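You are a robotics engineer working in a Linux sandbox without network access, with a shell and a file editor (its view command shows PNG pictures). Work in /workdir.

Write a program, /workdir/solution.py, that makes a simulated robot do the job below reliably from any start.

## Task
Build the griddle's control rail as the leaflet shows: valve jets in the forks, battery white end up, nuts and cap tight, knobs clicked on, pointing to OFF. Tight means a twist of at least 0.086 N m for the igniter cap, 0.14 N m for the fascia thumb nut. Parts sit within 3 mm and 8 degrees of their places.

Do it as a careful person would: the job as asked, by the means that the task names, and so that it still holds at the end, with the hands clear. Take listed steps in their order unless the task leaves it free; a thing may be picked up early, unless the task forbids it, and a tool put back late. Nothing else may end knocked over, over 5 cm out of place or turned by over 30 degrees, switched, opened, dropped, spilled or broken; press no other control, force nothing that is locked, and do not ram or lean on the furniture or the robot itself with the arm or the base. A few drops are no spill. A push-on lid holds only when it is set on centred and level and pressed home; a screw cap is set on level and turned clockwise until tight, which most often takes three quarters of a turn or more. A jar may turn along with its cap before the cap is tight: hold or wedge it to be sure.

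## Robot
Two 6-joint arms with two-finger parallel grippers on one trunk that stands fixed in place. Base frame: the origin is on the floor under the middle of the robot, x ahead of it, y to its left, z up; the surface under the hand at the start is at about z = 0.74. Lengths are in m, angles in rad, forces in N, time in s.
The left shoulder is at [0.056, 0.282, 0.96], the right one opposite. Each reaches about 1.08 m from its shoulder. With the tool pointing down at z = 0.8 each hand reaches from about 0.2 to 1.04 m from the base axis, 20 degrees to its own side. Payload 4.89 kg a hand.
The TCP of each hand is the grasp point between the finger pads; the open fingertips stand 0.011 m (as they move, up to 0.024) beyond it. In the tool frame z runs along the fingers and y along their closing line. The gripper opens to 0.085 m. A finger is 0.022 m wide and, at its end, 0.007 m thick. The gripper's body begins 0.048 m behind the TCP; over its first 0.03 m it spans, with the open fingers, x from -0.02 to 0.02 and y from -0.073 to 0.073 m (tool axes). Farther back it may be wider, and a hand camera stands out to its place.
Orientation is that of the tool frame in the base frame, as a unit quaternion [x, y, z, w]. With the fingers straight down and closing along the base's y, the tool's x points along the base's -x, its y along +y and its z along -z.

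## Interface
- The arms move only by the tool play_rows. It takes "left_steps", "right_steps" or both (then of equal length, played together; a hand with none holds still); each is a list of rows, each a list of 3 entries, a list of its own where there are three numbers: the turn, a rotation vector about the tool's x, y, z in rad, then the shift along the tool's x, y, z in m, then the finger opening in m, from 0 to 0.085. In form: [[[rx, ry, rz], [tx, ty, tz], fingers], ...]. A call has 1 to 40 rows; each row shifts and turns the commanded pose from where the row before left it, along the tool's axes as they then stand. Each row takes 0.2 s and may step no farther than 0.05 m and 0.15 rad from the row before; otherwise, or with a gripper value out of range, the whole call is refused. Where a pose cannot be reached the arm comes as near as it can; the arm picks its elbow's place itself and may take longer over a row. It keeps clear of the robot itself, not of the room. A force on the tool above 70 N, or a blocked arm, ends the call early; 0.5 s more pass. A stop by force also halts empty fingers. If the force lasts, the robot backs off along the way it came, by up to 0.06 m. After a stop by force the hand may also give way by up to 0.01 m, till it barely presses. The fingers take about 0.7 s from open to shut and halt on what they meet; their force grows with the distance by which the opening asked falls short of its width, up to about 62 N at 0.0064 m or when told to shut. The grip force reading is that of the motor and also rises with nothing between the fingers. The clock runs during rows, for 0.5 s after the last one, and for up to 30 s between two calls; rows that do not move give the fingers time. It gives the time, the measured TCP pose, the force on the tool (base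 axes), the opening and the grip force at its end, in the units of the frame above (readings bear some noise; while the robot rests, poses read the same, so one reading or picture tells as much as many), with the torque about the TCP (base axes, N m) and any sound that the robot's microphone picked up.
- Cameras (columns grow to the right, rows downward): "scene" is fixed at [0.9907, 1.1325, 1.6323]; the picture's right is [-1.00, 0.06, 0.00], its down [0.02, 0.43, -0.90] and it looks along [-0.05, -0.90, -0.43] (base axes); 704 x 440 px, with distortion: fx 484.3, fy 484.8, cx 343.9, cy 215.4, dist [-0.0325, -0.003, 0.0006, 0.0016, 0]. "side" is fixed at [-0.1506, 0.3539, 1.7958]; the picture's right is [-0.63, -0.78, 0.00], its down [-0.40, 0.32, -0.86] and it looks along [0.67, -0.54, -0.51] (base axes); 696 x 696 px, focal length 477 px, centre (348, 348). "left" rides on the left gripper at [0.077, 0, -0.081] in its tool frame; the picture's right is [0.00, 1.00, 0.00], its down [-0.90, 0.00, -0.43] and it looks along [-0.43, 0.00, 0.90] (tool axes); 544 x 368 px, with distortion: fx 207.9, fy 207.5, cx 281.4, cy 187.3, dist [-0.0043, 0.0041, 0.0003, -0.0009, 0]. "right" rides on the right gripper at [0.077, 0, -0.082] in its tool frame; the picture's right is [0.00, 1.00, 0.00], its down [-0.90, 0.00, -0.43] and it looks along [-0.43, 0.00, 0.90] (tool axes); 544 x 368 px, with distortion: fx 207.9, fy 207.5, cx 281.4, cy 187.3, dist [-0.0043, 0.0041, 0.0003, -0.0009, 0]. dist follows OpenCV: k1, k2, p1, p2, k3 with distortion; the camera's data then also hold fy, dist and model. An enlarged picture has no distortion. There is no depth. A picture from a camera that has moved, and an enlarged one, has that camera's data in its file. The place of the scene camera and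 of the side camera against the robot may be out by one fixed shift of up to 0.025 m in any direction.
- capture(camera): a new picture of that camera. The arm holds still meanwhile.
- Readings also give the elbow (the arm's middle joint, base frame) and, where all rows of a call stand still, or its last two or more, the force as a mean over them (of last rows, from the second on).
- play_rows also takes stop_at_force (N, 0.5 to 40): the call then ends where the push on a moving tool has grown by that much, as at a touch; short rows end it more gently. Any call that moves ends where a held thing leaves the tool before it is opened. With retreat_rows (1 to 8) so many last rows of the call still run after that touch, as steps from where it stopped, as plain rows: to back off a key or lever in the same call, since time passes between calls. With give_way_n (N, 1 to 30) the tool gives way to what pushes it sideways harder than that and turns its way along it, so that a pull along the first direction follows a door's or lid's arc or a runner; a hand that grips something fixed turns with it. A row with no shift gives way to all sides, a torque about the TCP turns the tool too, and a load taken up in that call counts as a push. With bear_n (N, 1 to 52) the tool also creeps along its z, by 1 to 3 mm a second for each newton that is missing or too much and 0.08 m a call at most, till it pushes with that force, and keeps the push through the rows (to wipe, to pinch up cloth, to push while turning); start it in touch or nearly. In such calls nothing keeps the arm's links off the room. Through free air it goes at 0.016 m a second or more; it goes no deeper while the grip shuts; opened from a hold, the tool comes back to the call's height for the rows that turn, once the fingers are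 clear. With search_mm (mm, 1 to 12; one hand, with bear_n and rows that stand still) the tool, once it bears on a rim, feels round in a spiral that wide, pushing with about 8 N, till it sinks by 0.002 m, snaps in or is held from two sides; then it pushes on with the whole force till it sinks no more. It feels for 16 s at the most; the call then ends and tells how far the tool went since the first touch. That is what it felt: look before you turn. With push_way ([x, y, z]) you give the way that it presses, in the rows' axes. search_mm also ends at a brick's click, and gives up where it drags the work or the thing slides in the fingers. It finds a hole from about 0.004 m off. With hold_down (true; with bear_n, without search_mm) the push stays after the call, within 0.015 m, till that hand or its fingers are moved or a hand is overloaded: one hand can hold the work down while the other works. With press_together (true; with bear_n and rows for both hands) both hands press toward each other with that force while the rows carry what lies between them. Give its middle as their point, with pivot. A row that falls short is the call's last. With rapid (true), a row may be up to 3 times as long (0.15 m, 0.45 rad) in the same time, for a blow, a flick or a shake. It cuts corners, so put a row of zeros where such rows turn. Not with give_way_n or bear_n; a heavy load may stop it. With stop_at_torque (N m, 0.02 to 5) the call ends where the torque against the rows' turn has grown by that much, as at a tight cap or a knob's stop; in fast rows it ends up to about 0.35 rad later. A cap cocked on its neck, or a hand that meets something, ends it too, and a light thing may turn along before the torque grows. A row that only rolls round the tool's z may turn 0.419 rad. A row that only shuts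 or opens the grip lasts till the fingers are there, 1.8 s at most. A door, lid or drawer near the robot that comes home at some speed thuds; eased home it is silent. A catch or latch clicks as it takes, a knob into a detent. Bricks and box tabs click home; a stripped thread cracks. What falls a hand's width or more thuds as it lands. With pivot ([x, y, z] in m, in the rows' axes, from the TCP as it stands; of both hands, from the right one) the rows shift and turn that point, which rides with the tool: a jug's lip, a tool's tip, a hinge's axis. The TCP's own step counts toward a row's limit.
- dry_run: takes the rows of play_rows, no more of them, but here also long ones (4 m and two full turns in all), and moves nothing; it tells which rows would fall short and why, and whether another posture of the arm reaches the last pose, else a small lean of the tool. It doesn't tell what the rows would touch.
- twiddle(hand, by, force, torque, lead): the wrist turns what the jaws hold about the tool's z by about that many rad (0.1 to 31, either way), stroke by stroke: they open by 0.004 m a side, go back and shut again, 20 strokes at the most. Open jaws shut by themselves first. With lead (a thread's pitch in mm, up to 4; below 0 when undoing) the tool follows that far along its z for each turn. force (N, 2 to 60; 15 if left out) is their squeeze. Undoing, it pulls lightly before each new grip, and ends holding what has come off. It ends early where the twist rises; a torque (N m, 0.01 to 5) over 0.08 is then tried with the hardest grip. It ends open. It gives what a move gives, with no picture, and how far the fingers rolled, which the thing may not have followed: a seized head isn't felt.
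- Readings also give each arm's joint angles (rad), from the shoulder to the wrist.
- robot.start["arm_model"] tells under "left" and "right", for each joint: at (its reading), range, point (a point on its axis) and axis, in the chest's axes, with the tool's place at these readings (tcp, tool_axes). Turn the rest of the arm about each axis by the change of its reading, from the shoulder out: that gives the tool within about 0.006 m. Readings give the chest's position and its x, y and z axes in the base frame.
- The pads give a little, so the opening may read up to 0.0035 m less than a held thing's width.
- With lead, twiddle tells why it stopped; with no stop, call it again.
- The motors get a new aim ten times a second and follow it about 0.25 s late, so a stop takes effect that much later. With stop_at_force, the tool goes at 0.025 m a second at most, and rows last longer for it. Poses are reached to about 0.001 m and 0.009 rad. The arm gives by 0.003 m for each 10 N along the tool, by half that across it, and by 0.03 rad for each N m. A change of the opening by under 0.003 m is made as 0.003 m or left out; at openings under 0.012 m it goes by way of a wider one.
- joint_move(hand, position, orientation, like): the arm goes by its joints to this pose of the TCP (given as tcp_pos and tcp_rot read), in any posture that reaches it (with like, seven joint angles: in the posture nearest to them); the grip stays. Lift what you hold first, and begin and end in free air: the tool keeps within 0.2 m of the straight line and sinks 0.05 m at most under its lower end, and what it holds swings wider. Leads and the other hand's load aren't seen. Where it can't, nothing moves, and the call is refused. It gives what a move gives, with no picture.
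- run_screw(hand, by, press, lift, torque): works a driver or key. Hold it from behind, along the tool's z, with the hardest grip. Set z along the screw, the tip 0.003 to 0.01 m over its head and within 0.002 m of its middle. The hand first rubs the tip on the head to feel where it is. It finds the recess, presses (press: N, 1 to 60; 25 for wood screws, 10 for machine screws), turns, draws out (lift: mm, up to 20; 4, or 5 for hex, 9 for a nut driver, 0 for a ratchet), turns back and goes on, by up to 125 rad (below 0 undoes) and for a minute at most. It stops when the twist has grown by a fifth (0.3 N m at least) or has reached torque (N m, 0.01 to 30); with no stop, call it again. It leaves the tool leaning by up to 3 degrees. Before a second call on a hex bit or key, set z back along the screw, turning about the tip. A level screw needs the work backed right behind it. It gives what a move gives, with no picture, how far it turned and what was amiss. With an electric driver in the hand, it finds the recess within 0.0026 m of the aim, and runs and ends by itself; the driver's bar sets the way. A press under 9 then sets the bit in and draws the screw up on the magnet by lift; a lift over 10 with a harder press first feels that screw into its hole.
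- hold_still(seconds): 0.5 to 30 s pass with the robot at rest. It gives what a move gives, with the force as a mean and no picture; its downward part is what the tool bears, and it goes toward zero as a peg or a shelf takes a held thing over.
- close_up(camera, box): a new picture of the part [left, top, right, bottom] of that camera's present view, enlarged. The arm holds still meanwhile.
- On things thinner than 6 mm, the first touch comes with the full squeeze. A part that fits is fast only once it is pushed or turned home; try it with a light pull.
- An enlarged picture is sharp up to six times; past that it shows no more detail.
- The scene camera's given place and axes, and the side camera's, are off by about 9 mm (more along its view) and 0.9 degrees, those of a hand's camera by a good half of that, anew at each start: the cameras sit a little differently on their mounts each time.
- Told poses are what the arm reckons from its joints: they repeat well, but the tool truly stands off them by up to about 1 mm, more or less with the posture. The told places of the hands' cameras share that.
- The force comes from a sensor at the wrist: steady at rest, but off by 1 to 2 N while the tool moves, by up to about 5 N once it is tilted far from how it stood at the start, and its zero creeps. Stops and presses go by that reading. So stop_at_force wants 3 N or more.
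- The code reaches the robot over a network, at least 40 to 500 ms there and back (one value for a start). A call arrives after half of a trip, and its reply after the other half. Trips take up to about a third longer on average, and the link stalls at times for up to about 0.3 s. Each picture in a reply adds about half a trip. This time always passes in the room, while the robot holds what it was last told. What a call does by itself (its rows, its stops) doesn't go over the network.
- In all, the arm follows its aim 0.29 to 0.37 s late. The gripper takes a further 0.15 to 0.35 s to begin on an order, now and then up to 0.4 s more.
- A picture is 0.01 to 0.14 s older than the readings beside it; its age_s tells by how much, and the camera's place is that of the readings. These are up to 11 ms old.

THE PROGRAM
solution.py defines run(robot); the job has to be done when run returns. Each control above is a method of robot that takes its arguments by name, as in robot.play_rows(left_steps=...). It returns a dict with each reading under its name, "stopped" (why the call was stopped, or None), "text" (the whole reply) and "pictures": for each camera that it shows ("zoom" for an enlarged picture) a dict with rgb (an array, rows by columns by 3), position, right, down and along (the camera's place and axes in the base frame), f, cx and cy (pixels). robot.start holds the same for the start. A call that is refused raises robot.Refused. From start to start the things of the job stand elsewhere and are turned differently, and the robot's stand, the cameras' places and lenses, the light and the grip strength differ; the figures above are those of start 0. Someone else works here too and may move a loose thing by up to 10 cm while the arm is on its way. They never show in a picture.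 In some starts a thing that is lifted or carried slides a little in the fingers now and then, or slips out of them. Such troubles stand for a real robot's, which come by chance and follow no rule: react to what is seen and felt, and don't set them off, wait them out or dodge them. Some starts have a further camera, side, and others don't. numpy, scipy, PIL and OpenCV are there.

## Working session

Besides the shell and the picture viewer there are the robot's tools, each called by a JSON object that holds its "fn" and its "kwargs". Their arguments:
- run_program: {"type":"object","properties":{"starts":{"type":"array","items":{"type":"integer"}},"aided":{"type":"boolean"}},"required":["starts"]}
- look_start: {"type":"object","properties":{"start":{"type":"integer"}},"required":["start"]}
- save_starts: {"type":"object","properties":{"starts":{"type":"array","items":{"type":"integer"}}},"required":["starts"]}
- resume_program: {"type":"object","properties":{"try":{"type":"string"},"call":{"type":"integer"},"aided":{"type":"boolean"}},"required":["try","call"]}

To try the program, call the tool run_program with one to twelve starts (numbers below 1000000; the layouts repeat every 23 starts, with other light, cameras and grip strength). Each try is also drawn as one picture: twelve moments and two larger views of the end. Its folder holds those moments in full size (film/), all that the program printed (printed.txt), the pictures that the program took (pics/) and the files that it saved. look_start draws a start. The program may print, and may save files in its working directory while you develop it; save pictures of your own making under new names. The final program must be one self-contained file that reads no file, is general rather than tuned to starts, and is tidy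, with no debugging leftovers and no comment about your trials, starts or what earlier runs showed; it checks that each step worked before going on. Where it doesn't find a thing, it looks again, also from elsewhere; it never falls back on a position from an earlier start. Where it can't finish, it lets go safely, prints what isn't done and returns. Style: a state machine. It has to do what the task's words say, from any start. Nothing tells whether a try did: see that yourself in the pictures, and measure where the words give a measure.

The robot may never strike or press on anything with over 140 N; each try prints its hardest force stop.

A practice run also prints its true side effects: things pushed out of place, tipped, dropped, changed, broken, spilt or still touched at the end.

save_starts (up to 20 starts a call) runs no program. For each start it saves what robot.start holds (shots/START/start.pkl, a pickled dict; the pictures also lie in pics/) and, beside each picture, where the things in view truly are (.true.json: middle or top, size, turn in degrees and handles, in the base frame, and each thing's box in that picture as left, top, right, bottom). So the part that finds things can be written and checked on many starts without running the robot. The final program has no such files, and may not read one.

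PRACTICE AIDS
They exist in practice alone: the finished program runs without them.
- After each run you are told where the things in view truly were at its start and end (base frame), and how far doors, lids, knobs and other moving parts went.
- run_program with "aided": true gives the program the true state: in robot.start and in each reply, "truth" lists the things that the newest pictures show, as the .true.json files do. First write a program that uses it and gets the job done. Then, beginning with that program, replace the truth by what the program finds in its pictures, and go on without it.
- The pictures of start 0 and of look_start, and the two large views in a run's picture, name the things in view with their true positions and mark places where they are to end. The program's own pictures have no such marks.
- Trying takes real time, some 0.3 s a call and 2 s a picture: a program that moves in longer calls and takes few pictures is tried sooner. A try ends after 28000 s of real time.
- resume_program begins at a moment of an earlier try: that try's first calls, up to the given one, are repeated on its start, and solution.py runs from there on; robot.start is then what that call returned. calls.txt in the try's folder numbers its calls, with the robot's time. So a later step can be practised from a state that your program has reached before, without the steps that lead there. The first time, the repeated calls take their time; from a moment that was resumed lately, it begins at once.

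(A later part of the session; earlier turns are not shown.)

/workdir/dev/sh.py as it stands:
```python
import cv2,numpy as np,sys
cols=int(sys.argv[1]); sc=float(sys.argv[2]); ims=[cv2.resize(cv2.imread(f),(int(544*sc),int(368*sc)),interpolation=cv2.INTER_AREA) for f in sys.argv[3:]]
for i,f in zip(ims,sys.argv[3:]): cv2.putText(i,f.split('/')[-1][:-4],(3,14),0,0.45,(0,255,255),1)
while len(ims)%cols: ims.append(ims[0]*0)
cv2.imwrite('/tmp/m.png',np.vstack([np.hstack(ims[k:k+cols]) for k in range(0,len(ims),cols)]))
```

```bash
cd /workdir; cat dev/src/55_grips.py; grep -h -E "\] hold " runs/02[678]_start*/log.txt | wc -l
```

```text
# --------------------------------------------------------------------------
# Grips, and the room they need
# --------------------------------------------------------------------------

PAD_HALF_WIDTH, PAD_LENGTH, PALM_DEPTH = 11 * MM, 38 * MM, 66 * MM
STANDOFF, LEAST_BEARING = 65 * MM, 4.5 * MM
KNUCKLE = Shape(Solid(0.068 * sphere_points(40), "other", False), spacing=20)


@dataclass(frozen=True, eq=False)
class Grip:
    """The tool's pose in a part's frame, the width held, and the length over which the pads bear."""
    tool: np.ndarray
    width: float
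    bearing: float

    def spun(self, angle):
        return Grip(pose(turn(Z, angle)) @ self.tool, self.width, self.bearing)


def grip_at(shape, rotation, tips):
    """The grip with the tool so turned and the fingertips on both sides of a point, or None if it would not hold."""
    x, y, z = ((shape.face_points - tips) @ rotation).T
    between = (np.abs(x) < PAD_HALF_WIDTH + MM) & (z < MM)
    if not between.any() or z.min() < -PALM_DEPTH:
        return None
    edges = y[between].min(), y[between].max()
    on_pad = (np.abs(x) < PAD_HALF_WIDTH - 1.5 * MM) & (z < -1.5 * MM) & (z > -PAD_LENGTH)
    facing = shape.face_normals @ rotation[:, 1]
    contacts = [np.column_stack([x, z])[on_pad & (np.abs(y - edge) < 0.35 * MM) & (side * facing > 0.96)]
                for side, edge in zip((-1, 1), edges)]
    if min(map(len, contacts)) < 3 or np.linalg.norm(contacts[0].mean(axis=0) - contacts[1].mean(axis=0)) > 3 * MM:
        return None
    width = edges[1] - edges[0]
    origin = tips + rotation @ [0, np.mean(edges), -fingertip(width)]
    return Grip(pose(rotation, origin), width, min(np.linalg.norm(np.ptp(c, axis=0)) for c in contacts))


def grip_on(shape, azimuth, tilt, height, bite, aside=0.0):
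    """The grip across a part's axis whose fingertips reach by bite past the axis at that height, or None."""
    rotation = turn(Z, azimuth) @ TOOL_DOWN @ turn(Y, tilt)
    return grip_at(shape, rotation, height * Z + rotation @ [-aside, 0, bite])


def spins(kind):
    """The turns about its axis under which a part stays the same."""
    return np.arange(0, 2 * np.pi - 0.01, kind.period or np.pi / 12)


@functools.cache
def fitting_grips(kind):
    """The grips from above with which a part can be put in its place."""
    grips = [grip_on(kind.shape, azimuth, lean, height * MM + PAD_HALF_WIDTH * abs(np.sin(lean)), 0)
             for height, azimuth, lean in itertools.product(kind.fingertips, kind.azimuths, kind.leans)]
    return [grip.spun(angle) for grip in grips for angle in spins(kind)]


@functools.cache
def all_grips(kind):
    """Grips from every side, for turning a part over or bringing it nearer, and their poses as one array."""
    top = kind.shape.corners[:, 2].max()
    grips = []
    for azimuth in np.arange(0, kind.period - 0.01, np.pi / 12) if kind.period else [0.0]:
        for tilt in np.radians(np.arange(-180, 180, 15)):
            for height, bite, aside in itertools.product((0.3, 0.5, 0.7), (0.5, 3.5, 7, 12), (-5.5, 0, 5.5)):
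                grip = grip_on(kind.shape, azimuth, tilt, height * top, bite * MM, aside * MM)
                if grip and grip.bearing > LEAST_BEARING:
                    grips.append(grip)
    grips = fitting_grips(kind) + [grip.spun(angle) for grip in grips for angle in spins(kind)]
    return grips, np.array([grip.tool for grip in grips])


def makeshift_grips(part):
    """Grips on any two opposite faces of a part as it lies, the most upright first."""
    shape, down = part.kind.shape, -part.frame[2, :3]
    walls = np.flatnonzero(np.abs(shape.face_normals @ down) < 0.5)
    for lean, index in itertools.product(np.radians((0, 15, -15, 30, -30, 45, -45)), walls[::len(walls) // 400 + 1]):
        across = shape.face_normals[index]
        along = turn(across, lean) @ unit(down - across * (down @ across))
        grip = grip_at(shape, np.column_stack([np.cross(across, along), across, along]),
                       shape.face_points[index] + 2.5 * MM * along)
        if grip and grip.bearing > LEAST_BEARING:
            yield grip


class Room:
    """The free space over the bench. The leaflet leans back from just behind the board."""

    LEAFLET_FOOT, LEAFLET_SLOPE, LEAFLET_HEIGHT = 0.205, 0.45, 0.27

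    def __init__(self, bench, without=()):
        self.bench = bench
        self.screens = [(shape, inverse(frame)) for shape, frame in bench.bodies(without) if shape in (RAIL, FASCIA)]
        self.points = np.vstack([carry(frame, np.vstack([shape.face_points, shape.edge_points]))
                                 for shape, frame in bench.bodies(without)])
        self.points = self.points[np.argsort(self.points[:, 2])]

    def above_ground(self, points):
        """The least distance of points from the table, the board and the leaflet."""
        local = self.bench.local(points)
        leaflet = np.maximum.reduce([self.LEAFLET_FOOT + self.LEAFLET_SLOPE * (local[:, 2] + BOARD_HEIGHT) - local[:, 0],
                                     local[:, 2] - self.LEAFLET_HEIGHT, np.abs(local[:, 1]) - 0.32])
        return float(min(np.min(points[:, 2] - self.bench.ground(points, 3.5 * MM)), leaflet.min()))

    def off_things(self, shape, frame, enough):
        """The distance of a shape from the things on the bench, up to what is enough."""
        corners = carry(frame, shape.corners)
        near = self.points[np.searchsorted(self.points[:, 2], corners[:, 2].min() - enough):]
        near = near[(near[:, 1] > corners[:, 1].min() - enough) & (near[:, 1] < corners[:, 1].max() + enough)]
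        local = carry(inverse(frame), near)
        local = local[np.all((local > shape.corners.min(axis=0) - enough) & (local < shape.corners.max(axis=0) + enough),
                             axis=1)]
        return float(shape.depths(local).min(initial=enough))

    def spares_wrist(self, arm, tool):
        return all(self.above_ground(knuckle[None]) > KNUCKLE.radius
                   and self.off_things(KNUCKLE, pose(None, knuckle), MM) >= MM
                   for knuckle in arm.kinematics.knuckles(tool))

    def clears(self, shape, frame, margin):
        return self.above_ground(carry(frame, shape.corners)) > margin and self.off_things(shape, frame, margin) >= margin

    def shows(self, arm, tool, point):
        """Whether the rail and the fascia leave the hand's camera a clear view of a point."""
        eye = carry(tool, arm.camera.mount[:3, 3])
        points = ball(point + 0.02 * unit(eye - point), 0.008)
        return all(shape.hides(carry(back, points), carry(back, eye)).mean() < 0.2 for shape, back in self.screens)

    def holds(self, shape, frame):
        """Whether a part can be set down at a pose."""
        return self.bench.clearance(shape, frame) > -MM and self.off_things(shape, frame, 0.01) >= 0.01

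    def admits(self, arm, tool, width, margin):
        """Whether the gripper can come to a pose, see and close on something of that width there, and lift it."""
        shut, opened = gripper_shape(width), gripper_shape(opening_for(width, margin))
        standoff, lifted, tips = backed(tool, STANDOFF), shifted(tool, 0.03 * Z), carry(tool, fingertip(width) * Z)
        way_in = [shifted(standoff, 0.06 * Z), shifted(standoff, 0.03 * Z), standoff, blend(standoff, tool, 0.5)]
        return (not self.bench.shuns(tool)
                and self.above_ground(carry(tool, shut.corners)) > 1.2 * MM
                and self.above_ground(carry(tool, opened.corners[opened.corners[:, 2] < 0])) > 3 * MM + margin
                and arm.kinematics.reaches(tool, standoff, lifted)
                and self.spares_wrist(arm, tool) and self.off_things(opened, tool, margin) >= margin
                and all(self.clears(shut, shifted(tool, height * Z), MM) for height in (0, 0.03, 0.06))
                and all(self.clears(opened, frame, margin) for frame in way_in)
                and self.shows(arm, standoff, tips) and self.shows(arm, lifted, tips + 0.03 * Z))

    def takes_shut(self, arm, tool, margin):
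        """Whether the gripper, shut and empty, keeps clear of the things and off the ground at a pose."""
        shut = gripper_shape(0)
        return (arm.kinematics.reaches(tool) and self.above_ground(carry(tool, shut.corners)) > 0.5 * MM
                and self.above_ground(carry(tool, shut.corners[shut.corners[:, 2] < 0])) > margin
                and self.off_things(shut, tool, margin) >= margin and self.spares_wrist(arm, tool))

    def passes(self, arm, tool, margin):
        """Whether the hand, with what it holds, keeps clear of everything at a pose."""
        return (arm.kinematics.reaches(tool) and self.spares_wrist(arm, tool)
                and all(self.clears(*body, margin) for body in arm.bodies(tool)))

    def spots(self):
        """Places on the table or the board, no farther off than the rail, and how far round each it is free and level."""
        bench = self.bench
        points = Grid(bench.board, (-0.2, 0.02), (-0.6, 0.52), 0.0125).points.reshape(-1, 3)
        points = points[bench.on_table(points, -0.055)]
        points[:, 2] = bench.ground(points)
        level = sum(4 * MM * (bench.on_board(points, -reach) == bench.on_board(points, reach))
                    for reach in np.arange(4, 61, 4) * MM)
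        return points, np.minimum(level, cKDTree(self.points[::3, :2]).query(points[:, :2])[0])


def opening_for(width, margin):
    return min(width + 2 * (margin + 1.5 * MM), WIDE_OPEN)


def backed(tool, distance):
    return shifted(tool, -distance * tool[:3, 2])
630
```

```bash
cd /workdir; python3 - <<'E'
import re,glob
for f in sorted(glob.glob('runs/02[3-8]_start*/log.txt')):
    kind=None
    for l in open(f):
        m=re.search(r'\] MOVE (\w+)',l)
        if m: kind=m.group(1)
        if '] hold ' in l:
            nums=[float(x) for x in re.findall(r'-?\d+\.\d*',l.split('hold')[1])]
            off=nums[-3:]; rot=nums[3:6]
            if max(map(abs,off))>2.0 or max(map(abs,rot[:2]))>3:
                print(f.split('/')[1],kind,l.strip()[:150])
        if 'SETBACK' in l and ('slip' in l or 'not seen' in l or 'does not go' in l): print(f.split('/')[1],'   ',l.strip()[:100])
E
```

```text
023_start18 knob [431] hold 0.81 0.82 0.81 [0.07 0.06 0.22 1.19 0.58 1.38] [0.72 0.58 2.05]
023_start20 valve [175] hold 0.79 0.79 0.79 [-0.24 -0.04 -0.24 -1.85 -0.83 -1.13] [-0.94 -0.85 -2.05]
023_start21     [155] SETBACK the barrel does not go into its place
023_start39 cap [317] hold 0.7 0.82 0.82 [-0.35 16.12  2.66  3.33  0.32  2.64] [3.09 0.33 2.99]
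024_start31     [122] SETBACK the valve slipped from the fingers
024_start36     [177] SETBACK the valve slipped from the fingers
024_start36 valve [212] hold 0.72 0.81 0.81 [ 0.1  -2.95 -0.18  0.3   0.74  3.77] [0.36 0.73 3.68]
024_start37     [99] SETBACK the barrel slipped from the fingers
024_start42     [422] SETBACK the knob is not seen in its place
024_start42     [480] SETBACK the knob does not go into its place
024_start42     [549] SETBACK the knob does not go into its place
024_start42     [622] SETBACK the knob does not go into its place
024_start42     [697] SETBACK the knob does not go into its place
024_start42     [772] SETBACK the knob does not go into its place
024_start42     [841] SETBACK the knob does not go into its place
024_start46 nut [250] hold 0.62 0.62 0.62 [ 0.   -0.   -0.07 -6.52  0.24 -0.94] [-0.76 -0.05 -8.14]
024_start50     [103] SETBACK the barrel slipped from the fingers
024_start50     [294] SETBACK the nut slipped from the fingers
024_start50     [451] SETBACK the knob slipped from the fingers
024_start50     [520] SETBACK the knob slipped from the fingers
024_start51 knob [436] hold 0.8 0.8 0.8 [-0.08  0.04 -0.63  0.58 -0.72  2.02] [ 0.54 -0.72  2.06]
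026_start30     [181] SETBACK the valve slipped from the fingers
026_start32 valve [125] hold 0.69 0.76 0.76 [ 0.08 -2.91 -0.1  -0.43  0.15  4.27] [-0.07  0.14  3.81]
026_start32 nut [276] hold 0.87 0.87 0.87 [-0.02 -0.    0.1  -1.64  0.09  5.46] [0.19 0.09 3.15]
026_start36 valve [154] hold 0.56 0.64 0.64 [-0.02 -1.58  0.11  0.3   1.01  3.58] [0.28 1.01 3.61]
026_start36 fascia [239] hold 0.72 0.72 0.72 [ 0.01  0.03  0.05 -1.    0.63  4.59] [-0.96  0.63  4.53]
026_start36     [309] SETBACK the nut slipped from the fingers
026_start37 valve [123] hold 0.72 0.78 0.78 [-0.13  1.8  -0.01 -0.53 -0.15  2.88] [ 0.24 -0.14  2.01]
026_start37 valve [143] hold 0.74 0.8 0.74 [-0.19 -0.02  0.1  -0.3  -0.48  2.94] [ 0.21 -0.47  2.3 ]
026_start37     [160] SETBACK the valve slipped from the fingers
026_start42     [122] SETBACK the valve slipped from the fingers
026_start42 valve [171] hold 0.72 0.81 0.81 [ 0.06 -3.73 -0.03 -0.54 -0.32  4.81] [-0.13 -0.32  4.22]
026_start45     [352] SETBACK the nut is not seen between the fingers
026_start45     [411] SETBACK the nut is not seen between the fingers
026_start45     [486] SETBACK the nut is not seen between the fingers
026_start45     [573] SETBACK the nut is not seen between the fingers
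027_start40 valve [159] hold 0.73 0.73 0.73 [-0.16  0.01  0.04  0.38  0.33  2.07] [0.43 0.33 2.02]
027_start45 knob [496] hold 0.75 0.73 0.75 [ 0.17 -0.01 -1.39 -1.7   0.99 -0.78] [-0.7   1.   -2.08]
027_start65     [141] SETBACK the valve slipped from the fingers
027_start65 valve [170] hold 0.62 0.62 0.62 [-0.11 -0.   -0.06 -1.56 -0.49  4.04] [-0.14 -0.5   2.34]
028_start33     [138] SETBACK the valve slipped from the fingers
028_start47     [143] SETBACK the valve slipped from the fingers
028_start47 fascia [268] hold 0.77 0.84 0.84 [ 0.09  0.89  0.14 -0.79 -0.07  4.91] [-0.73 -0.07  4.83]
028_start54     [140] SETBACK the valve slipped from the fingers
028_start54 nut [267] hold 0.78 0.78 0.78 [-0.02 -0.01 -0.29 -1.27 -0.39  8.35] [-0.03 -0.33  6.63]
028_start54     [275] SETBACK the nut slipped from the fingers
028_start54     [366] SETBACK the nut does not go into its place
028_start54     [465] SETBACK the nut does not go into its place
028_start54     [534] SETBACK the nut does not go into its place
028_start54     [603] SETBACK the nut does not go into its place
028_start54     [698] SETBACK the nut does not go into its place
028_start54     [767] SETBACK the nut does not go into its place
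028_start59 valve [127] hold 0.74 0.74 0.74 [ 0.   -0.02 -0.1   0.32  0.06  3.47] [0.29 0.06 3.51]
028_start59 valve [174] hold 0.69 0.77 0.77 [-0.02 -2.68 -0.02  0.68  0.48 12.19] [ 0.41  0.48 12.6 ]
028_start65 valve [142] hold 0.76 0.77 0.76 [-0.32 -0.03  0.02  0.55 -0.95  2.45] [ 0.44 -0.93  2.62]
028_start65 fascia [251] hold 0.74 0.82 0.82 [-0.02  0.74  0.02 -0.28 -0.75  5.01] [-0.24 -0.75  4.96]
028_start65 fascia [257] hold 0.81 0.81 0.81 [-0.02 -0.19  0.14  0.38 -0.19  2.8 ] [ 0.4  -0.19  2.77]
028_start69 valve [186] hold 0.55 0.73 0.73 [-0.26  6.39 -0.02 -2.05 -0.74  5.68] [-0.87 -0.71  4.27]
028_start69 fascia [235] hold 0.85 0.85 0.85 [ 0.08  0.06 -0.    1.07 -0.09  4.9 ] [ 1.07 -0.09  4.9 ]
028_start69 nut [248] hold 0.53 0.54 0.53 [-0.03  0.   -0.18 -1.76 -0.19 10.83] [-0.13 -0.16  8.66]
028_start73     [136] SETBACK the valve slipped from the fingers
028_start73 valve [204] hold 0.52 0.54 0.52 [-0.16  0.02 -0.05  3.25 -0.63  0.26] [ 1.79 -0.64  2.02]
028_start73 fascia [278] hold 0.53 0.69 0.69 [ 0.07  1.08  0.19 -0.16 -0.71  5.91] [-0.12 -0.71  5.85]
028_start73     [450] SETBACK the knob slipped from the fingers
```

```bash
cd /workdir; awk '/^\[24[4-9]\]/{f=1} /^\[27[5-9]\]/{f=0} f' runs/028_start69/log.txt | cut -c1-300 | sed -n 1,60p; echo; awk '/^\[27[3-9]\]/{f=1} /^\[29[0-9]\]/{f=0} f' runs/026_start32/log.txt | cut -c1-300 | sed -n 1,40p
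```

```text
[244]    . 2 r  [ 625.3 -220.9  767.1] F [0.  0.7 0.9] M [-0.08 -0.01  0.02] w 0.0325 
[245]    . 1 r  [ 625.4 -220.8  767.1] F [-0.5  0.4  0.5] M [-0.06 -0.08  0.01] w 0.022 
[245] shut 0.0215 0.022
[246]    > 7 r {'stop_at_force': 11} [ 625.  -220.2  797.1] F [ 0.2  0.8 -0.3] M [-0.1   0.02  0.  ] w 0.0215 
[246] STATE set_down
[247]    . 9 r  [ 678.6 -219.1  809. ] F [0.3 1.  0.9] M [-0.14  0.03  0.01] w 0.0215 
[248]    * close_up right t=None
[248] hold 0.53 0.54 0.53 [-0.03  0.   -0.18 -1.76 -0.19 10.83] [-0.13 -0.16  8.66]
[249]    . 2 r  [ 678.6 -219.2  812.9] F [ 0.7  0.9 -0.3] M [-0.12  0.11  0.02] w 0.0215 
[250]    > 5 r {'stop_at_force': 4} [ 678.7 -219.   792.9] F [-0.3  0.9 -0.2] M [-0.1  -0.06  0.01] w 0.0215 
[251]    > 11 r {'stop_at_force': 3} [ 678.6 -219.   787.7] F [0.1 0.  1.1] M [0.01 0.03 0.02] w 0.0215  | stopped in row 9 (right hand): the force on the tool changed by as much as was asked
[252]    . 1 r  [ 678.6 -219.   787.7] F [0.1 0.1 0.3] M [0.01 0.01 0.01] w 0.0336 
[253]    . 4 r  [ 678.6 -218.9  852.8] F [-0.4 -0.1  0.5] M [ 0.01 -0.08  0.01] w 0.0336 
[253] STATE choose
[253] MOVE nut [ 669.4 -248.1  759.3] yaw 166.4 tilt 0.0 s 0.78 ('left', True, 0.004) [0.7949 0.1285 0.8297]
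[253] STATE pick
[254]    . 14 r  [ 480.2 -599.9 1050.4] F [-0.1  1.2  0.7] M [-0.16 -0.03 -0.01] w 0.0336 
[255]    . 20 l  [ 666.6 -248.7  842.6] F [-0.3 -0.3  0.4] M [ 0.03 -0.03  0.  ] w 0.0325 
[256]    . 2 l  [ 670.2 -247.8  845. ] F [-0.8 -0.3  0.2] M [ 0.04 -0.1   0.01] w 0.0325 
[257]    * close_up left t=None
[257] refound nut [ 670.2 -247.8  759.3] yaw 166.5 tilt 0.0 s 0.70 [ 0.7431  0.3255 -0.0567]
[258]    . 2 l  [ 670.  -247.8  839.9] F [-0.3 -0.3  0.4] M [ 0.04 -0.04  0.  ] w 0.0325 
[259]    > 12 l {'stop_at_force': 5} [ 669.8 -247.7  780.6] F [-0.3 -1.1  0.6] M [ 0.16 -0.02  0.01] w 0.0325 
[260]    . 2 l  [ 669.8 -247.7  780.8] F [-0.2 -0.7  0.6] M [ 0.09 -0.01  0.01] w 0.0325 
[261]    . 1 l  [ 669.9 -247.6  780.5] F [-0.6 -0.2  0.6] M [ 0.03 -0.08  0.  ] w 0.022 
[261] shut 0.0215 0.022
[262]    > 7 l {'stop_at_force': 11} [ 670.2 -247.5  810.5] F [-0.2 -0.7  0.1] M [ 0.09 -0.01  0.  ] w 0.022 
[262] STATE line_up
[263]    . 14 l  [823.9 120.6 894.6] F [-0.4 -0.9 -0.2] M [ 0.12 -0.05  0.02] w 0.022 
[264]    * close_up left t=None
[264] hold 0.82 0.82 0.82 [-0.02  0.   -0.19 -0.32 -0.5  -0.14] [-0.27 -0.5  -0.22]
[264] track 0.66 [-0.    0.   -0.    0.23  0.04 -0.16]
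[264] counterpart [-0.    0.   -0.   -0.08  0.41 -0.  ]
[264] STATE fasten
[265]    . 2 l  [794.8 129.1 894.5] F [ 0.2 -0.6 -0.2] M [0.09 0.03 0.01] w 0.022 
[266]    . 2 l  [795.  129.7 877.7] F [-0.2 -0.8 -0.1] M [ 0.12 -0.02  0.  ] w 0.022 
[267]    . 2 l  [795.2 129.9 876.5] F [ 0.  -0.8 -0.2] M [ 0.12 -0.01  0.01] w 0.022 
[268]    > 12 l {'stop_at_force': 4} [795.3 130.1 863.4] F [ 0.  -0.1  1.3] M [0.06 0.   0.02] w 0.022  | stopped in row 9 (left hand): the force on the tool changed by as much as was asked
[268] touch (6.55, array([0.42, 0.51]), array([ 0.13, -0.17,  0.51]))
[269]    > 6 l {'bear_n': 10} [795.3 130.1 863.4] F [-1.4  0.3  8.7] M [0.09 0.11 0.02] w 0.022 
[269] height (6.55, array([0.42, 0.51]), array([ 0.13, -0.17,  0.51]))
[270]    > 6 l {'bear_n': 2} [795.3 130.  863.4] F [0.2 2.1 1.7] M [ 0.11 -0.01  0.01] w 0.022 
[271]    > twiddle l {'by': np.float64(18.84955592153876), 'force': 15, 'torque': 0.14, 'lead': 1.0} [794.9 129.6 859.9] F [ 0.  -0.2  0.5] M [0.01 0.   0.  ] w 0.0325  | fingers rolled: 18.326 | strokes: 7
[272]    . 20 l  [795.  129.5 860.1] F [-0.1 -0.5 -0.1] M [0.06 0.   0.  ] w 0.0325 
[272] twiddled (3.25, array([ 0.12, -0.04]), array([ 0.06, -0.08,  0.4 ])) 3.0833
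[273]    > twiddle l {'by': np.float64(18.84955592153876), 'force': 15, 'torque': 0.14, 'lead': 1.0} [795.4 129.9 857.8] F [-0.7  0.1 -0.2] M [-0.01 -0.09  0.02] w 0.0325  | fingers rolled: 18.326 | strokes: 7
[274]    . 20 l  [795.2 129.9 857.9] F [-0.3 -0.2  0.2] M [ 0.04 -0.04  0.01] w 0.0325 
[274] twiddled (1.05, array([0.38, 0.36]), array([ 0.15, -0.01,  0.74])) 0.1667

[273]    . 1 r  [ 679.3 -289.   768.2] F [-0.7  0.5  0.4] M [-0.07 -0.06 -0.01] w 0.0216 
[273] shut 0.0215 0.0216
[274]    > 7 r {'stop_at_force': 11} [ 678.7 -289.   798.1] F [-0.1  0.2 -1. ] M [-0.03  0.01 -0.04] w 0.0216 
[274] STATE line_up
[275]    . 8 r  [ 874.5 -309.5  894.6] F [-0.3  0.4 -0.3] M [-0.08 -0.02 -0.03] w 0.0216 
[276]    * close_up right t=None
[276] hold 0.87 0.87 0.87 [-0.02 -0.    0.1  -1.64  0.09  5.46] [0.19 0.09 3.15]
[276] track 0.77 [ 0.   -0.   -0.    0.71 -0.52  0.04]
[276] counterpart [ 0.   -0.   -0.   -0.39  0.24 -0.  ]
[276] STATE fasten
[277]    . 2 r  [ 845.  -309.9  894.2] F [ 0.3  0.5 -0.1] M [-0.07  0.07 -0.02] w 0.0216 
[278]    . 2 r  [ 845.2 -309.6  881.3] F [-0.2  0.  -0.3] M [ 0.   -0.01 -0.03] w 0.0216 
[279]    . 2 r  [ 845.  -309.7  880.1] F [-0.1  0.2  0.1] M [-0.03  0.01 -0.02] w 0.0216 
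[280]    > 12 r {'stop_at_force': 4} [ 845.2 -310.1  866.4] F [ 0.5 -0.5 -0.2] M [ 0.03  0.08 -0.02] w 0.0216  | stopped in row 9 (right hand): the force on the tool changed by as much as was asked
[280] touch (6.24, array([0.01, 0.02]), array([ 0.02, -0.12, -0.17]))
[281]    > 6 r {'bear_n': 10} [ 845.2 -310.1  866.3] F [-2.  -0.5  9. ] M [ 0.02  0.13 -0.02] w 0.0216 
[281] height (6.14, array([0.07, 0.02]), array([ 0.02, -0.23, -0.17]))
[282]    > 6 r {'bear_n': 2} [ 845.2 -310.1  866.3] F [ 0.3 -0.4  2.2] M [ 0.02  0.08 -0.01] w 0.0216 
[283]    > twiddle r {'by': np.float64(18.84955592153876), 'force': 15, 'torque': 0.14, 'lead': 1.0} [ 844.6 -310.   862.8] F [-0.1  0.4  0.4] M [-0.07  0.02 -0.03] w 0.0324  | fingers rolled: 18.326 | strokes: 7
[284]    . 20 r  [ 845.  -309.6  861.1] F [-0.7  0.6  0.1] M [-0.09 -0.08 -0.02] w 0.0324 
[284] twiddled (0.94, array([-0.31,  0.58]), array([ 0.13,  0.11, -0.06])) 3.0833
[285]    > twiddle r {'by': np.float64(18.84955592153876), 'force': 15, 'torque': 0.14, 'lead': 1.0} [ 844.8 -310.   858.2] F [-0.9  0.7  0. ] M [-0.11 -0.11 -0.04] w 0.0328  | fingers rolled: 18.326 | strokes: 7
[286]    . 20 r  [ 845.  -309.5  858.3] F [-0.5  0.6  0.2] M [-0.1  -0.05 -0.01] w 0.0328 
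[286] twiddled (-1.86, array([-0.19,  0.62]), array([ 0.02, -0.12, -0.29])) 0.1667
[287]    > twiddle r {'by': np.float64(9.42477796076938), 'force': 15, 'torque': 0.14, 'lead': 1.0} [ 844.9 -310.4  858.2] F [-0.3  0.8  0.3] M [-0.15 -0.03 -0.03] w 0.0328  | fingers rolled: 1.065 | strokes: 3 | stopped: the twist at the wrist rose to the torque asked for
[288]    . 11 r  [ 844.8 -310.2  858.3] F [-0.5  1.  -0.5] M [-0.16 -0.05 -0.03] w 0.0328 
[288] twiddled (-1.86, array([-0.39, -0.08]), array([ 0.02, -0.12, -0.29])) -0.0028
[289]    . 1 r  [ 844.8 -310.2  858.3] F [-0.8 -0.4  0. ] M [-0.05 -0.01 -0.11] w 0.022 
```

```bash
cd /workdir; python3 dev/sh.py 3 0.8 runs/028_start54/present_267.jpg runs/028_start69/present_248.jpg runs/026_start32/present_276.jpg
```

```text
[ WARN:0@0.015] global loadsave.cpp:275 findDecoder imread_('runs/028_start69/present_248.jpg'): can't open/read file: check file path/integrity
Traceback (most recent call last):
  File "/workdir/dev/sh.py", line 2, in <module>
    cols=int(sys.argv[1]); sc=float(sys.argv[2]); ims=[cv2.resize(cv2.imread(f),(int(544*sc),int(368*sc)),interpolation=cv2.INTER_AREA) for f in sys.argv[3:]]
                                                       ~~~~~~~~~~^^^^^^^^^^^^^^^^^^^^^^^^^^^^^^^^^^^^^^^^^^^^^^^^^^^^^^^^^^^^^^^^^^^^^^
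cv2.error: OpenCV(4.12.0) /io/opencv/modules/imgproc/src/resize.cpp:4208: error: (-215:Assertion failed) !ssize.empty() in function 'resize'
```

View /tmp/m.png

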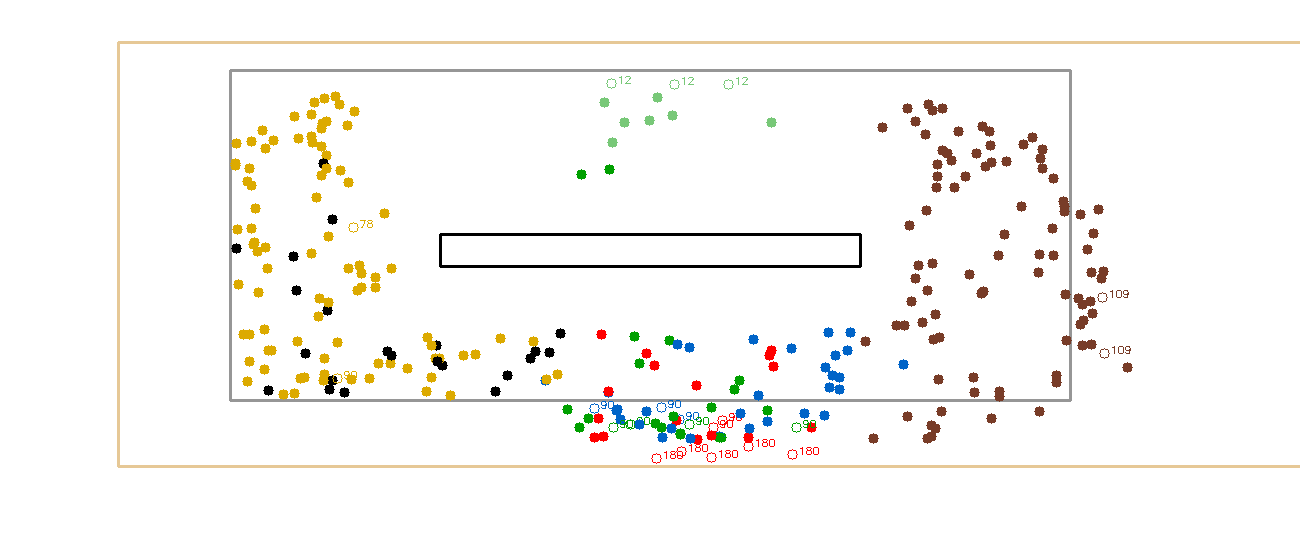

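```bash
cd /workdir; cat dev/src/40_fit.py dev/src/45_rail.py
```

```text
# --------------------------------------------------------------------------
# Fitting shapes to the edges in pictures
# --------------------------------------------------------------------------

FAINT_EDGE = 0.012


@dataclass
class Edges:
    """A shape's edge samples in one view, and where the picture's edges lie across them."""
    view: View
    points: np.ndarray
    pixels: np.ndarray
    normals: np.ndarray
    scale: np.ndarray
    outline: np.ndarray
    offsets: np.ndarray = None
    strengths: np.ndarray = None

    @classmethod
    def of(cls, shape, frame, view, others=()):
        index, outline = shape.seen_edges(carry(inverse(frame), view.eye))
        points = carry(frame, shape.edge_points[index])
        pixels, depth = view.project(points)
        runs = view.project(points + MM * shape.tangents[index] @ frame[:3, :3].T)[0] - pixels
        lengths = np.linalg.norm(runs, axis=1)
        scale = view.focal / depth
        kept = view.shows(points, others=others) & (lengths > 0.3 * MM * scale)
        normals = runs[kept, ::-1] * [1, -1] / lengths[kept, None]
        return cls(view, points[kept], pixels[kept], normals, scale[kept], outline[kept])

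    def seek(self, reach, shift=(0, 0)):
        """Finds the likeliest edge within reach of each sample."""
        self.offsets, self.strengths = np.zeros((2, len(self.points)))
        if not len(self.points):
            return self
        span = max(reach * self.scale.mean(), 1.5)
        step = max(0.7, span / 10)
        steps = step * np.arange(-int(span / step) - 3, int(span / step) + 4)
        across = (self.pixels + shift)[:, None] + steps[:, None] * self.normals[:, None]
        along = (self.normals[:, ::-1] * [1, -1])[:, None] * max(1.0, 0.3 * MM * self.scale.mean())
        profile = sum(View.sample(self.view.tones, across + side * along) for side in (-1, 0, 1)) / 3
        slope = np.linalg.norm(profile[:, 2:] - profile[:, :-2], axis=2) / (2 * min(step, 1.2) * np.sqrt(3))
        before, here, after = slope[:, :-2], slope[:, 1:-1], slope[:, 2:]
        worth = np.where((here >= before) & (here > after) & (here > FAINT_EDGE),
                         np.sqrt(here) * np.exp(-(steps[2:-2] / span) ** 2), 0)
        rows, best = np.arange(len(worth)), worth.argmax(axis=1)
        before, here, after = before[rows, best], here[rows, best], after[rows, best]
        fine = 0.5 * (before - after) / np.minimum(before - 2 * here + after, -1e-9)
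        self.offsets = steps[2:-2][best] + step * np.clip(fine, -0.5, 0.5) + self.normals @ shift
        self.strengths = np.where(worth[rows, best] > 0, here / (here + 3 * FAINT_EDGE), 0)
        return self

    def weights(self, spread):
        """Robust weights, given how far off a true edge may still be."""
        sigma = np.hypot(0.5, spread * self.scale)
        return self.strengths / (sigma ** 2 * (1 + (self.offsets / sigma) ** 2) ** 2)

    def rates(self, frame):
        """How the offsets follow a turn and a shift of the shape, about and along a frame's axes."""
        camera = self.view.frame
        slope = (self.pixels - self.view.middle) / self.view.focal
        pull = np.column_stack([self.normals, -np.sum(self.normals * slope, axis=1)]) * self.scale[:, None]
        pull = pull @ camera[:3, :3].T @ frame[:3, :3]
        return np.hstack([np.cross(carry(inverse(frame), self.points), pull), pull])

    def support(self):
        """For each sample, how well an edge bears it out, from 0 to 1."""
        sigma = np.hypot(0.9, 0.3 * MM * self.scale)
        return np.minimum(1, 1.6 * self.strengths) * np.exp(-0.5 * (self.offsets / sigma) ** 2)


def edges_of(bodies, views, others):
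    return [Edges.of(*body, view, [*others, *bodies[:index], *bodies[index + 1:]])
            for index, body in enumerate(bodies) for view in views]


def moved(bodies, motion):
    return [(shape, motion @ frame) for shape, frame in bodies]


def twisted(twist):
    return pose(turn(twist[:3]), twist[3:])


def slack(tilt, yaw, across, height):
    """How far a pose may be from its guess: radians about, and metres along, the axes of its frame."""
    return np.array([tilt, tilt, yaw, across, across, height])


FREE = slack(0.5, 0.5, 0.02, 0.02)
EDGE_TRUST = 0.1


def robust_step(terms, so_far, spreads, reach):
    """The change of some unknowns that best closes the offsets of edges, each given with its rates.

    The unknowns, which have changed so far already, are held to their spreads.
    """
    total = np.zeros(len(spreads))
    for share in (1.0, 0.55, 0.3):
        matrix, vector = np.diag(spreads ** -2.0), -(so_far + total) / spreads ** 2
        for match, rates in terms:
            weighted = rates.T * EDGE_TRUST * match.weights(share * reach * MM)
            matrix, vector = matrix + weighted @ rates, vector + weighted @ match.offsets
        change = np.linalg.solve(matrix, vector)
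        total += change
        for match, rates in terms:
            match.offsets = match.offsets - rates @ change
    return total


def displacement(bodies, anchor, views, freedom, reaches, others=()):
    """The one motion, about an anchor, that brings the edges of shapes at their poses onto those of the views.

    Reaches are in millimetres.
    """
    twist, motion = np.zeros(6), np.eye(4)
    for reach in reaches:
        matches = [match.seek(reach * MM) for match in edges_of(moved(bodies, motion), views, others)]
        pivot = shifted(anchor, anchor[:3, :3] @ twist[3:])
        twist = twist + robust_step([(match, match.rates(pivot)) for match in matches], twist, freedom, reach)
        motion = anchor @ twisted(twist) @ inverse(anchor)
    return motion


def fit(shape, guess, views, freedom=FREE, reaches=(3, 2, 1.2, 0.8, 0.6), axes=None, others=()):
    """Moves a shape from the guess until its edges lie on those of the views."""
    anchor = pose(guess[:3, :3] if axes is None else axes, carry(guess, shape.centre))
    return displacement([(shape, guess)], anchor, views, freedom, reaches, others) @ guess


def joint_support(bodies, views, others=()):
    """The share of the edges of shapes at their poses that the views bear out; outlines count double."""
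    matches = [match.seek(0.7 * MM) for match in edges_of(bodies, views, others)]
    weights = np.concatenate([1.0 + match.outline for match in matches])
    return float(np.concatenate([match.support() for match in matches]) @ weights / max(weights.sum(), 30))


def edge_support(shape, frame, views, others=()):
    return joint_support([(shape, frame)], views, others)


# --------------------------------------------------------------------------
# Finding the board and the rail, and measuring the cameras against them
# --------------------------------------------------------------------------

class Grid:
    """A level grid over the bench, on which pictures are laid side by side."""

    def __init__(self, frame, x_span, y_span, pitch):
        self.pitch = pitch
        self.local = np.stack(np.meshgrid(np.arange(*x_span, pitch), np.arange(*y_span, pitch), [0.0],
                                          indexing="ij"), axis=-1)[:, :, 0]
        self.points = carry(frame, self.local)

    def lay(self, view, image):
        """An image of the view, of any size, as it falls on the grid, and the cells that it shows."""
        pixels, _ = view.project(self.points)
        inside = np.all((pixels > 1) & (pixels < view.size - 2), axis=-1)
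        hidden = View.sample(cv2.dilate(view.outlines(view.blockers), np.ones((9, 9), np.uint8)), pixels)
        return View.sample(image, (pixels + 0.5) * image.shape[1] / view.size[0] - 0.5), inside & (hidden == 0)

    def mosaic(self, views, images):
        laid = [self.lay(view, image.astype(np.float32)) for view, image in zip(views, images)]
        return sum(image * shown for image, shown in laid) / np.maximum(sum(shown for _, shown in laid), 1)

    def best_fit(self, image, pattern, reach, yaws):
        """The match and the pose at which a pattern, a function of its own x and y, fits an image on the grid best."""
        half = int(reach / self.pitch)
        x, y = np.mgrid[-half:half + 1, -half:half + 1] * self.pitch
        best = -np.inf, None
        for yaw in yaws:
            kernel = pattern(x * np.cos(yaw) + y * np.sin(yaw), y * np.cos(yaw) - x * np.sin(yaw)).astype(np.float32)
            match = cv2.filter2D(image.astype(np.float32), -1, kernel / np.abs(kernel).sum(),
                                 borderType=cv2.BORDER_CONSTANT)
            if match.max() > best[0]:
                best = float(match.max()), pose(turn(Z, yaw), self.points.reshape(-1, 3)[match.argmax()])
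        return best


def disc(radius):
    size = 2 * max(1, int(round(radius))) + 1
    return cv2.getStructuringElement(cv2.MORPH_ELLIPSE, (size, size))


def within(x, y, spans, margin=0.0):
    (x_low, x_high), (y_low, y_high) = np.array(spans) * MM
    return (x > x_low - margin) & (x < x_high + margin) & (y > y_low - margin) & (y < y_high + margin)


def off_sockets(x, y):
    return np.min([np.hypot(x, y - socket * MM) for socket in SOCKETS], axis=0)


def find_board(views, table):
    """The board's rough pose. It is a grey oblong on warmer wood."""
    grid = Grid(pose(None, (0, 0, table + BOARD_HEIGHT)), (0.4, 1.25), (-0.9, 0.9), 0.005)
    colours = {view: colours_of(view.rgb) for view in views}
    coolest = {}
    for camera in {view.camera for view in views}:
        laid = [grid.lay(view, colours[view]) for view in views if view.camera is camera]
        lit = np.concatenate([image[shown & (image[..., 2] > -0.4)] for image, shown in laid])
        coolest[camera] = np.percentile(lit[:, 0] - lit[:, 1], 10)
    grey = [np.clip(1.5 - (colours[view] @ [1, -1, 0] - coolest[view.camera]) / 0.16, -1, 1) for view in views]
    match, frame = grid.best_fit(
        grid.mosaic(views, grey),
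        lambda x, y: 2.0 * within(x, y, BOARD_SPAN) - within(x, y, BOARD_SPAN, 0.04) - within(x, y, BOARD_SPAN, -0.04),
        0.52, np.radians(np.arange(-30, 31, 2)))
    if match < 0.4:
        raise Setback("the board was not found")
    return frame


def balance(camera, views, board):
    """Sets a camera's gains so that the board looks neutral."""
    grid = Grid(board, *np.array(BOARD_SPAN) * 0.9 * MM, 0.005)
    laid = [grid.lay(view, view.rgb) for view in views if view.camera is camera]
    camera.gains = BOARD_GREY / np.median(np.concatenate([rgb[shown] for rgb, shown in laid]), axis=0)


def find_bar(views, board):
    """The bare rail's rough pose, by its long dark bar with the four brass sockets."""
    top, spans = 45 * MM, ((-16, 16), (-210, 210))
    grid = Grid(shifted(board, top * Z), (-0.2, 0.22), (-0.45, 0.45), 0.003)
    colours = [colours_of(view.balanced()) for view in views]
    dark = grid.mosaic(views, [np.clip(-image[..., 2] / 0.3, 0, 1) for image in colours])
    warm = grid.mosaic(views, [np.clip(image @ [1, -1, 0] / 0.4 - 0.2, 0, 1) for image in colours])
    brass = cv2.morphologyEx(warm, cv2.MORPH_TOPHAT, disc(6))

    def pattern(x, y):
        bar, around = within(x, y, spans) - 2.5 * (off_sockets(x, y) < 0.012), within(x, y, spans, 0.015)
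        return bar - around * bar.sum() / around.sum()

    match, frame = grid.best_fit(dark - 2 * brass, pattern, 0.24, np.radians(np.arange(-50, 51, 1)))
    trace("bar", match, tw(np.eye(4), frame))  #dev
    if match < 0.12:
        raise Setback("the rail was not found")
    return shifted(frame, -top * Z)


MOUNT_SLACK = slack(0.012, 0.012, 0.005, 0.008)
RAIL_SLACK = slack(0.001, 0.03, 0.02, 0.01)
LEVEL_MOTIONS = [2, 3, 4]


def calibrate(board, rail, views, reaches):
    """Refines the poses of the board and the rail and the mounts of the views' cameras together.

    The unknowns are a twist of the rail with the board, a level one of the board alone, and one for each camera.
    """
    cameras = list(dict.fromkeys(view.camera for view in views))
    spreads = np.concatenate([RAIL_SLACK, RAIL_SLACK[LEVEL_MOTIONS]] + [MOUNT_SLACK] * len(cameras))
    for reach in reaches:
        terms = []
        for view, (shape, frame) in itertools.product(views, ((RAIL, rail), (MAT, board))):
            match = Edges.of(shape, frame, view, [(RAIL, rail)] * (shape is MAT)).seek(reach * MM)
            rates = [match.rates(rail), match.rates(board)[:, LEVEL_MOTIONS] * (shape is MAT)]
            rates += [-match.rates(view.frame) * (camera is view.camera) for camera in cameras]
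            terms.append((match, np.hstack(rates)))
        so_far = np.concatenate([turn_between(np.eye(4), rail) * [1, 1, 0], np.zeros(6)] + [
            np.r_[turn_between(np.eye(4), camera.correction), camera.correction[:3, 3]] for camera in cameras])
        change = robust_step(terms, so_far, spreads, reach)
        board = rail @ twisted(change[:6]) @ inverse(rail) @ board @ twisted(np.r_[0, 0, change[6:9], 0])
        rail = rail @ twisted(change[:6])
        for camera, twist in zip(cameras, change[9:].reshape(-1, 6)):
            camera.correction = camera.correction @ twisted(twist)
    return board, rail


def measure_camera(board, rail, views):
    """Calibrates one camera. Only the views of a leaning tool tell its depth along the tool from the rail's height."""
    camera = views[0].camera
    leaning = [view for view in views if view.tool[2, 2] > -0.99]
    board, rail = calibrate(board, rail, [view for view in views if view not in leaning], (12, 9, 6, 4, 3, 2, 1.3, 1))
    level = camera.correction

    def sink(depth):
        camera.correction = shifted(level, depth * camera.mount[2, :3])
        return shifted(board, -depth * Z), shifted(rail, -depth * Z)

    depth = max(np.arange(-24, 25) * MM, key=lambda depth: edge_support(RAIL, sink(depth)[1], leaning))
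    return calibrate(*sink(depth), views, (2, 1.5, 1, 0.8, 0.6, 0.6))
```

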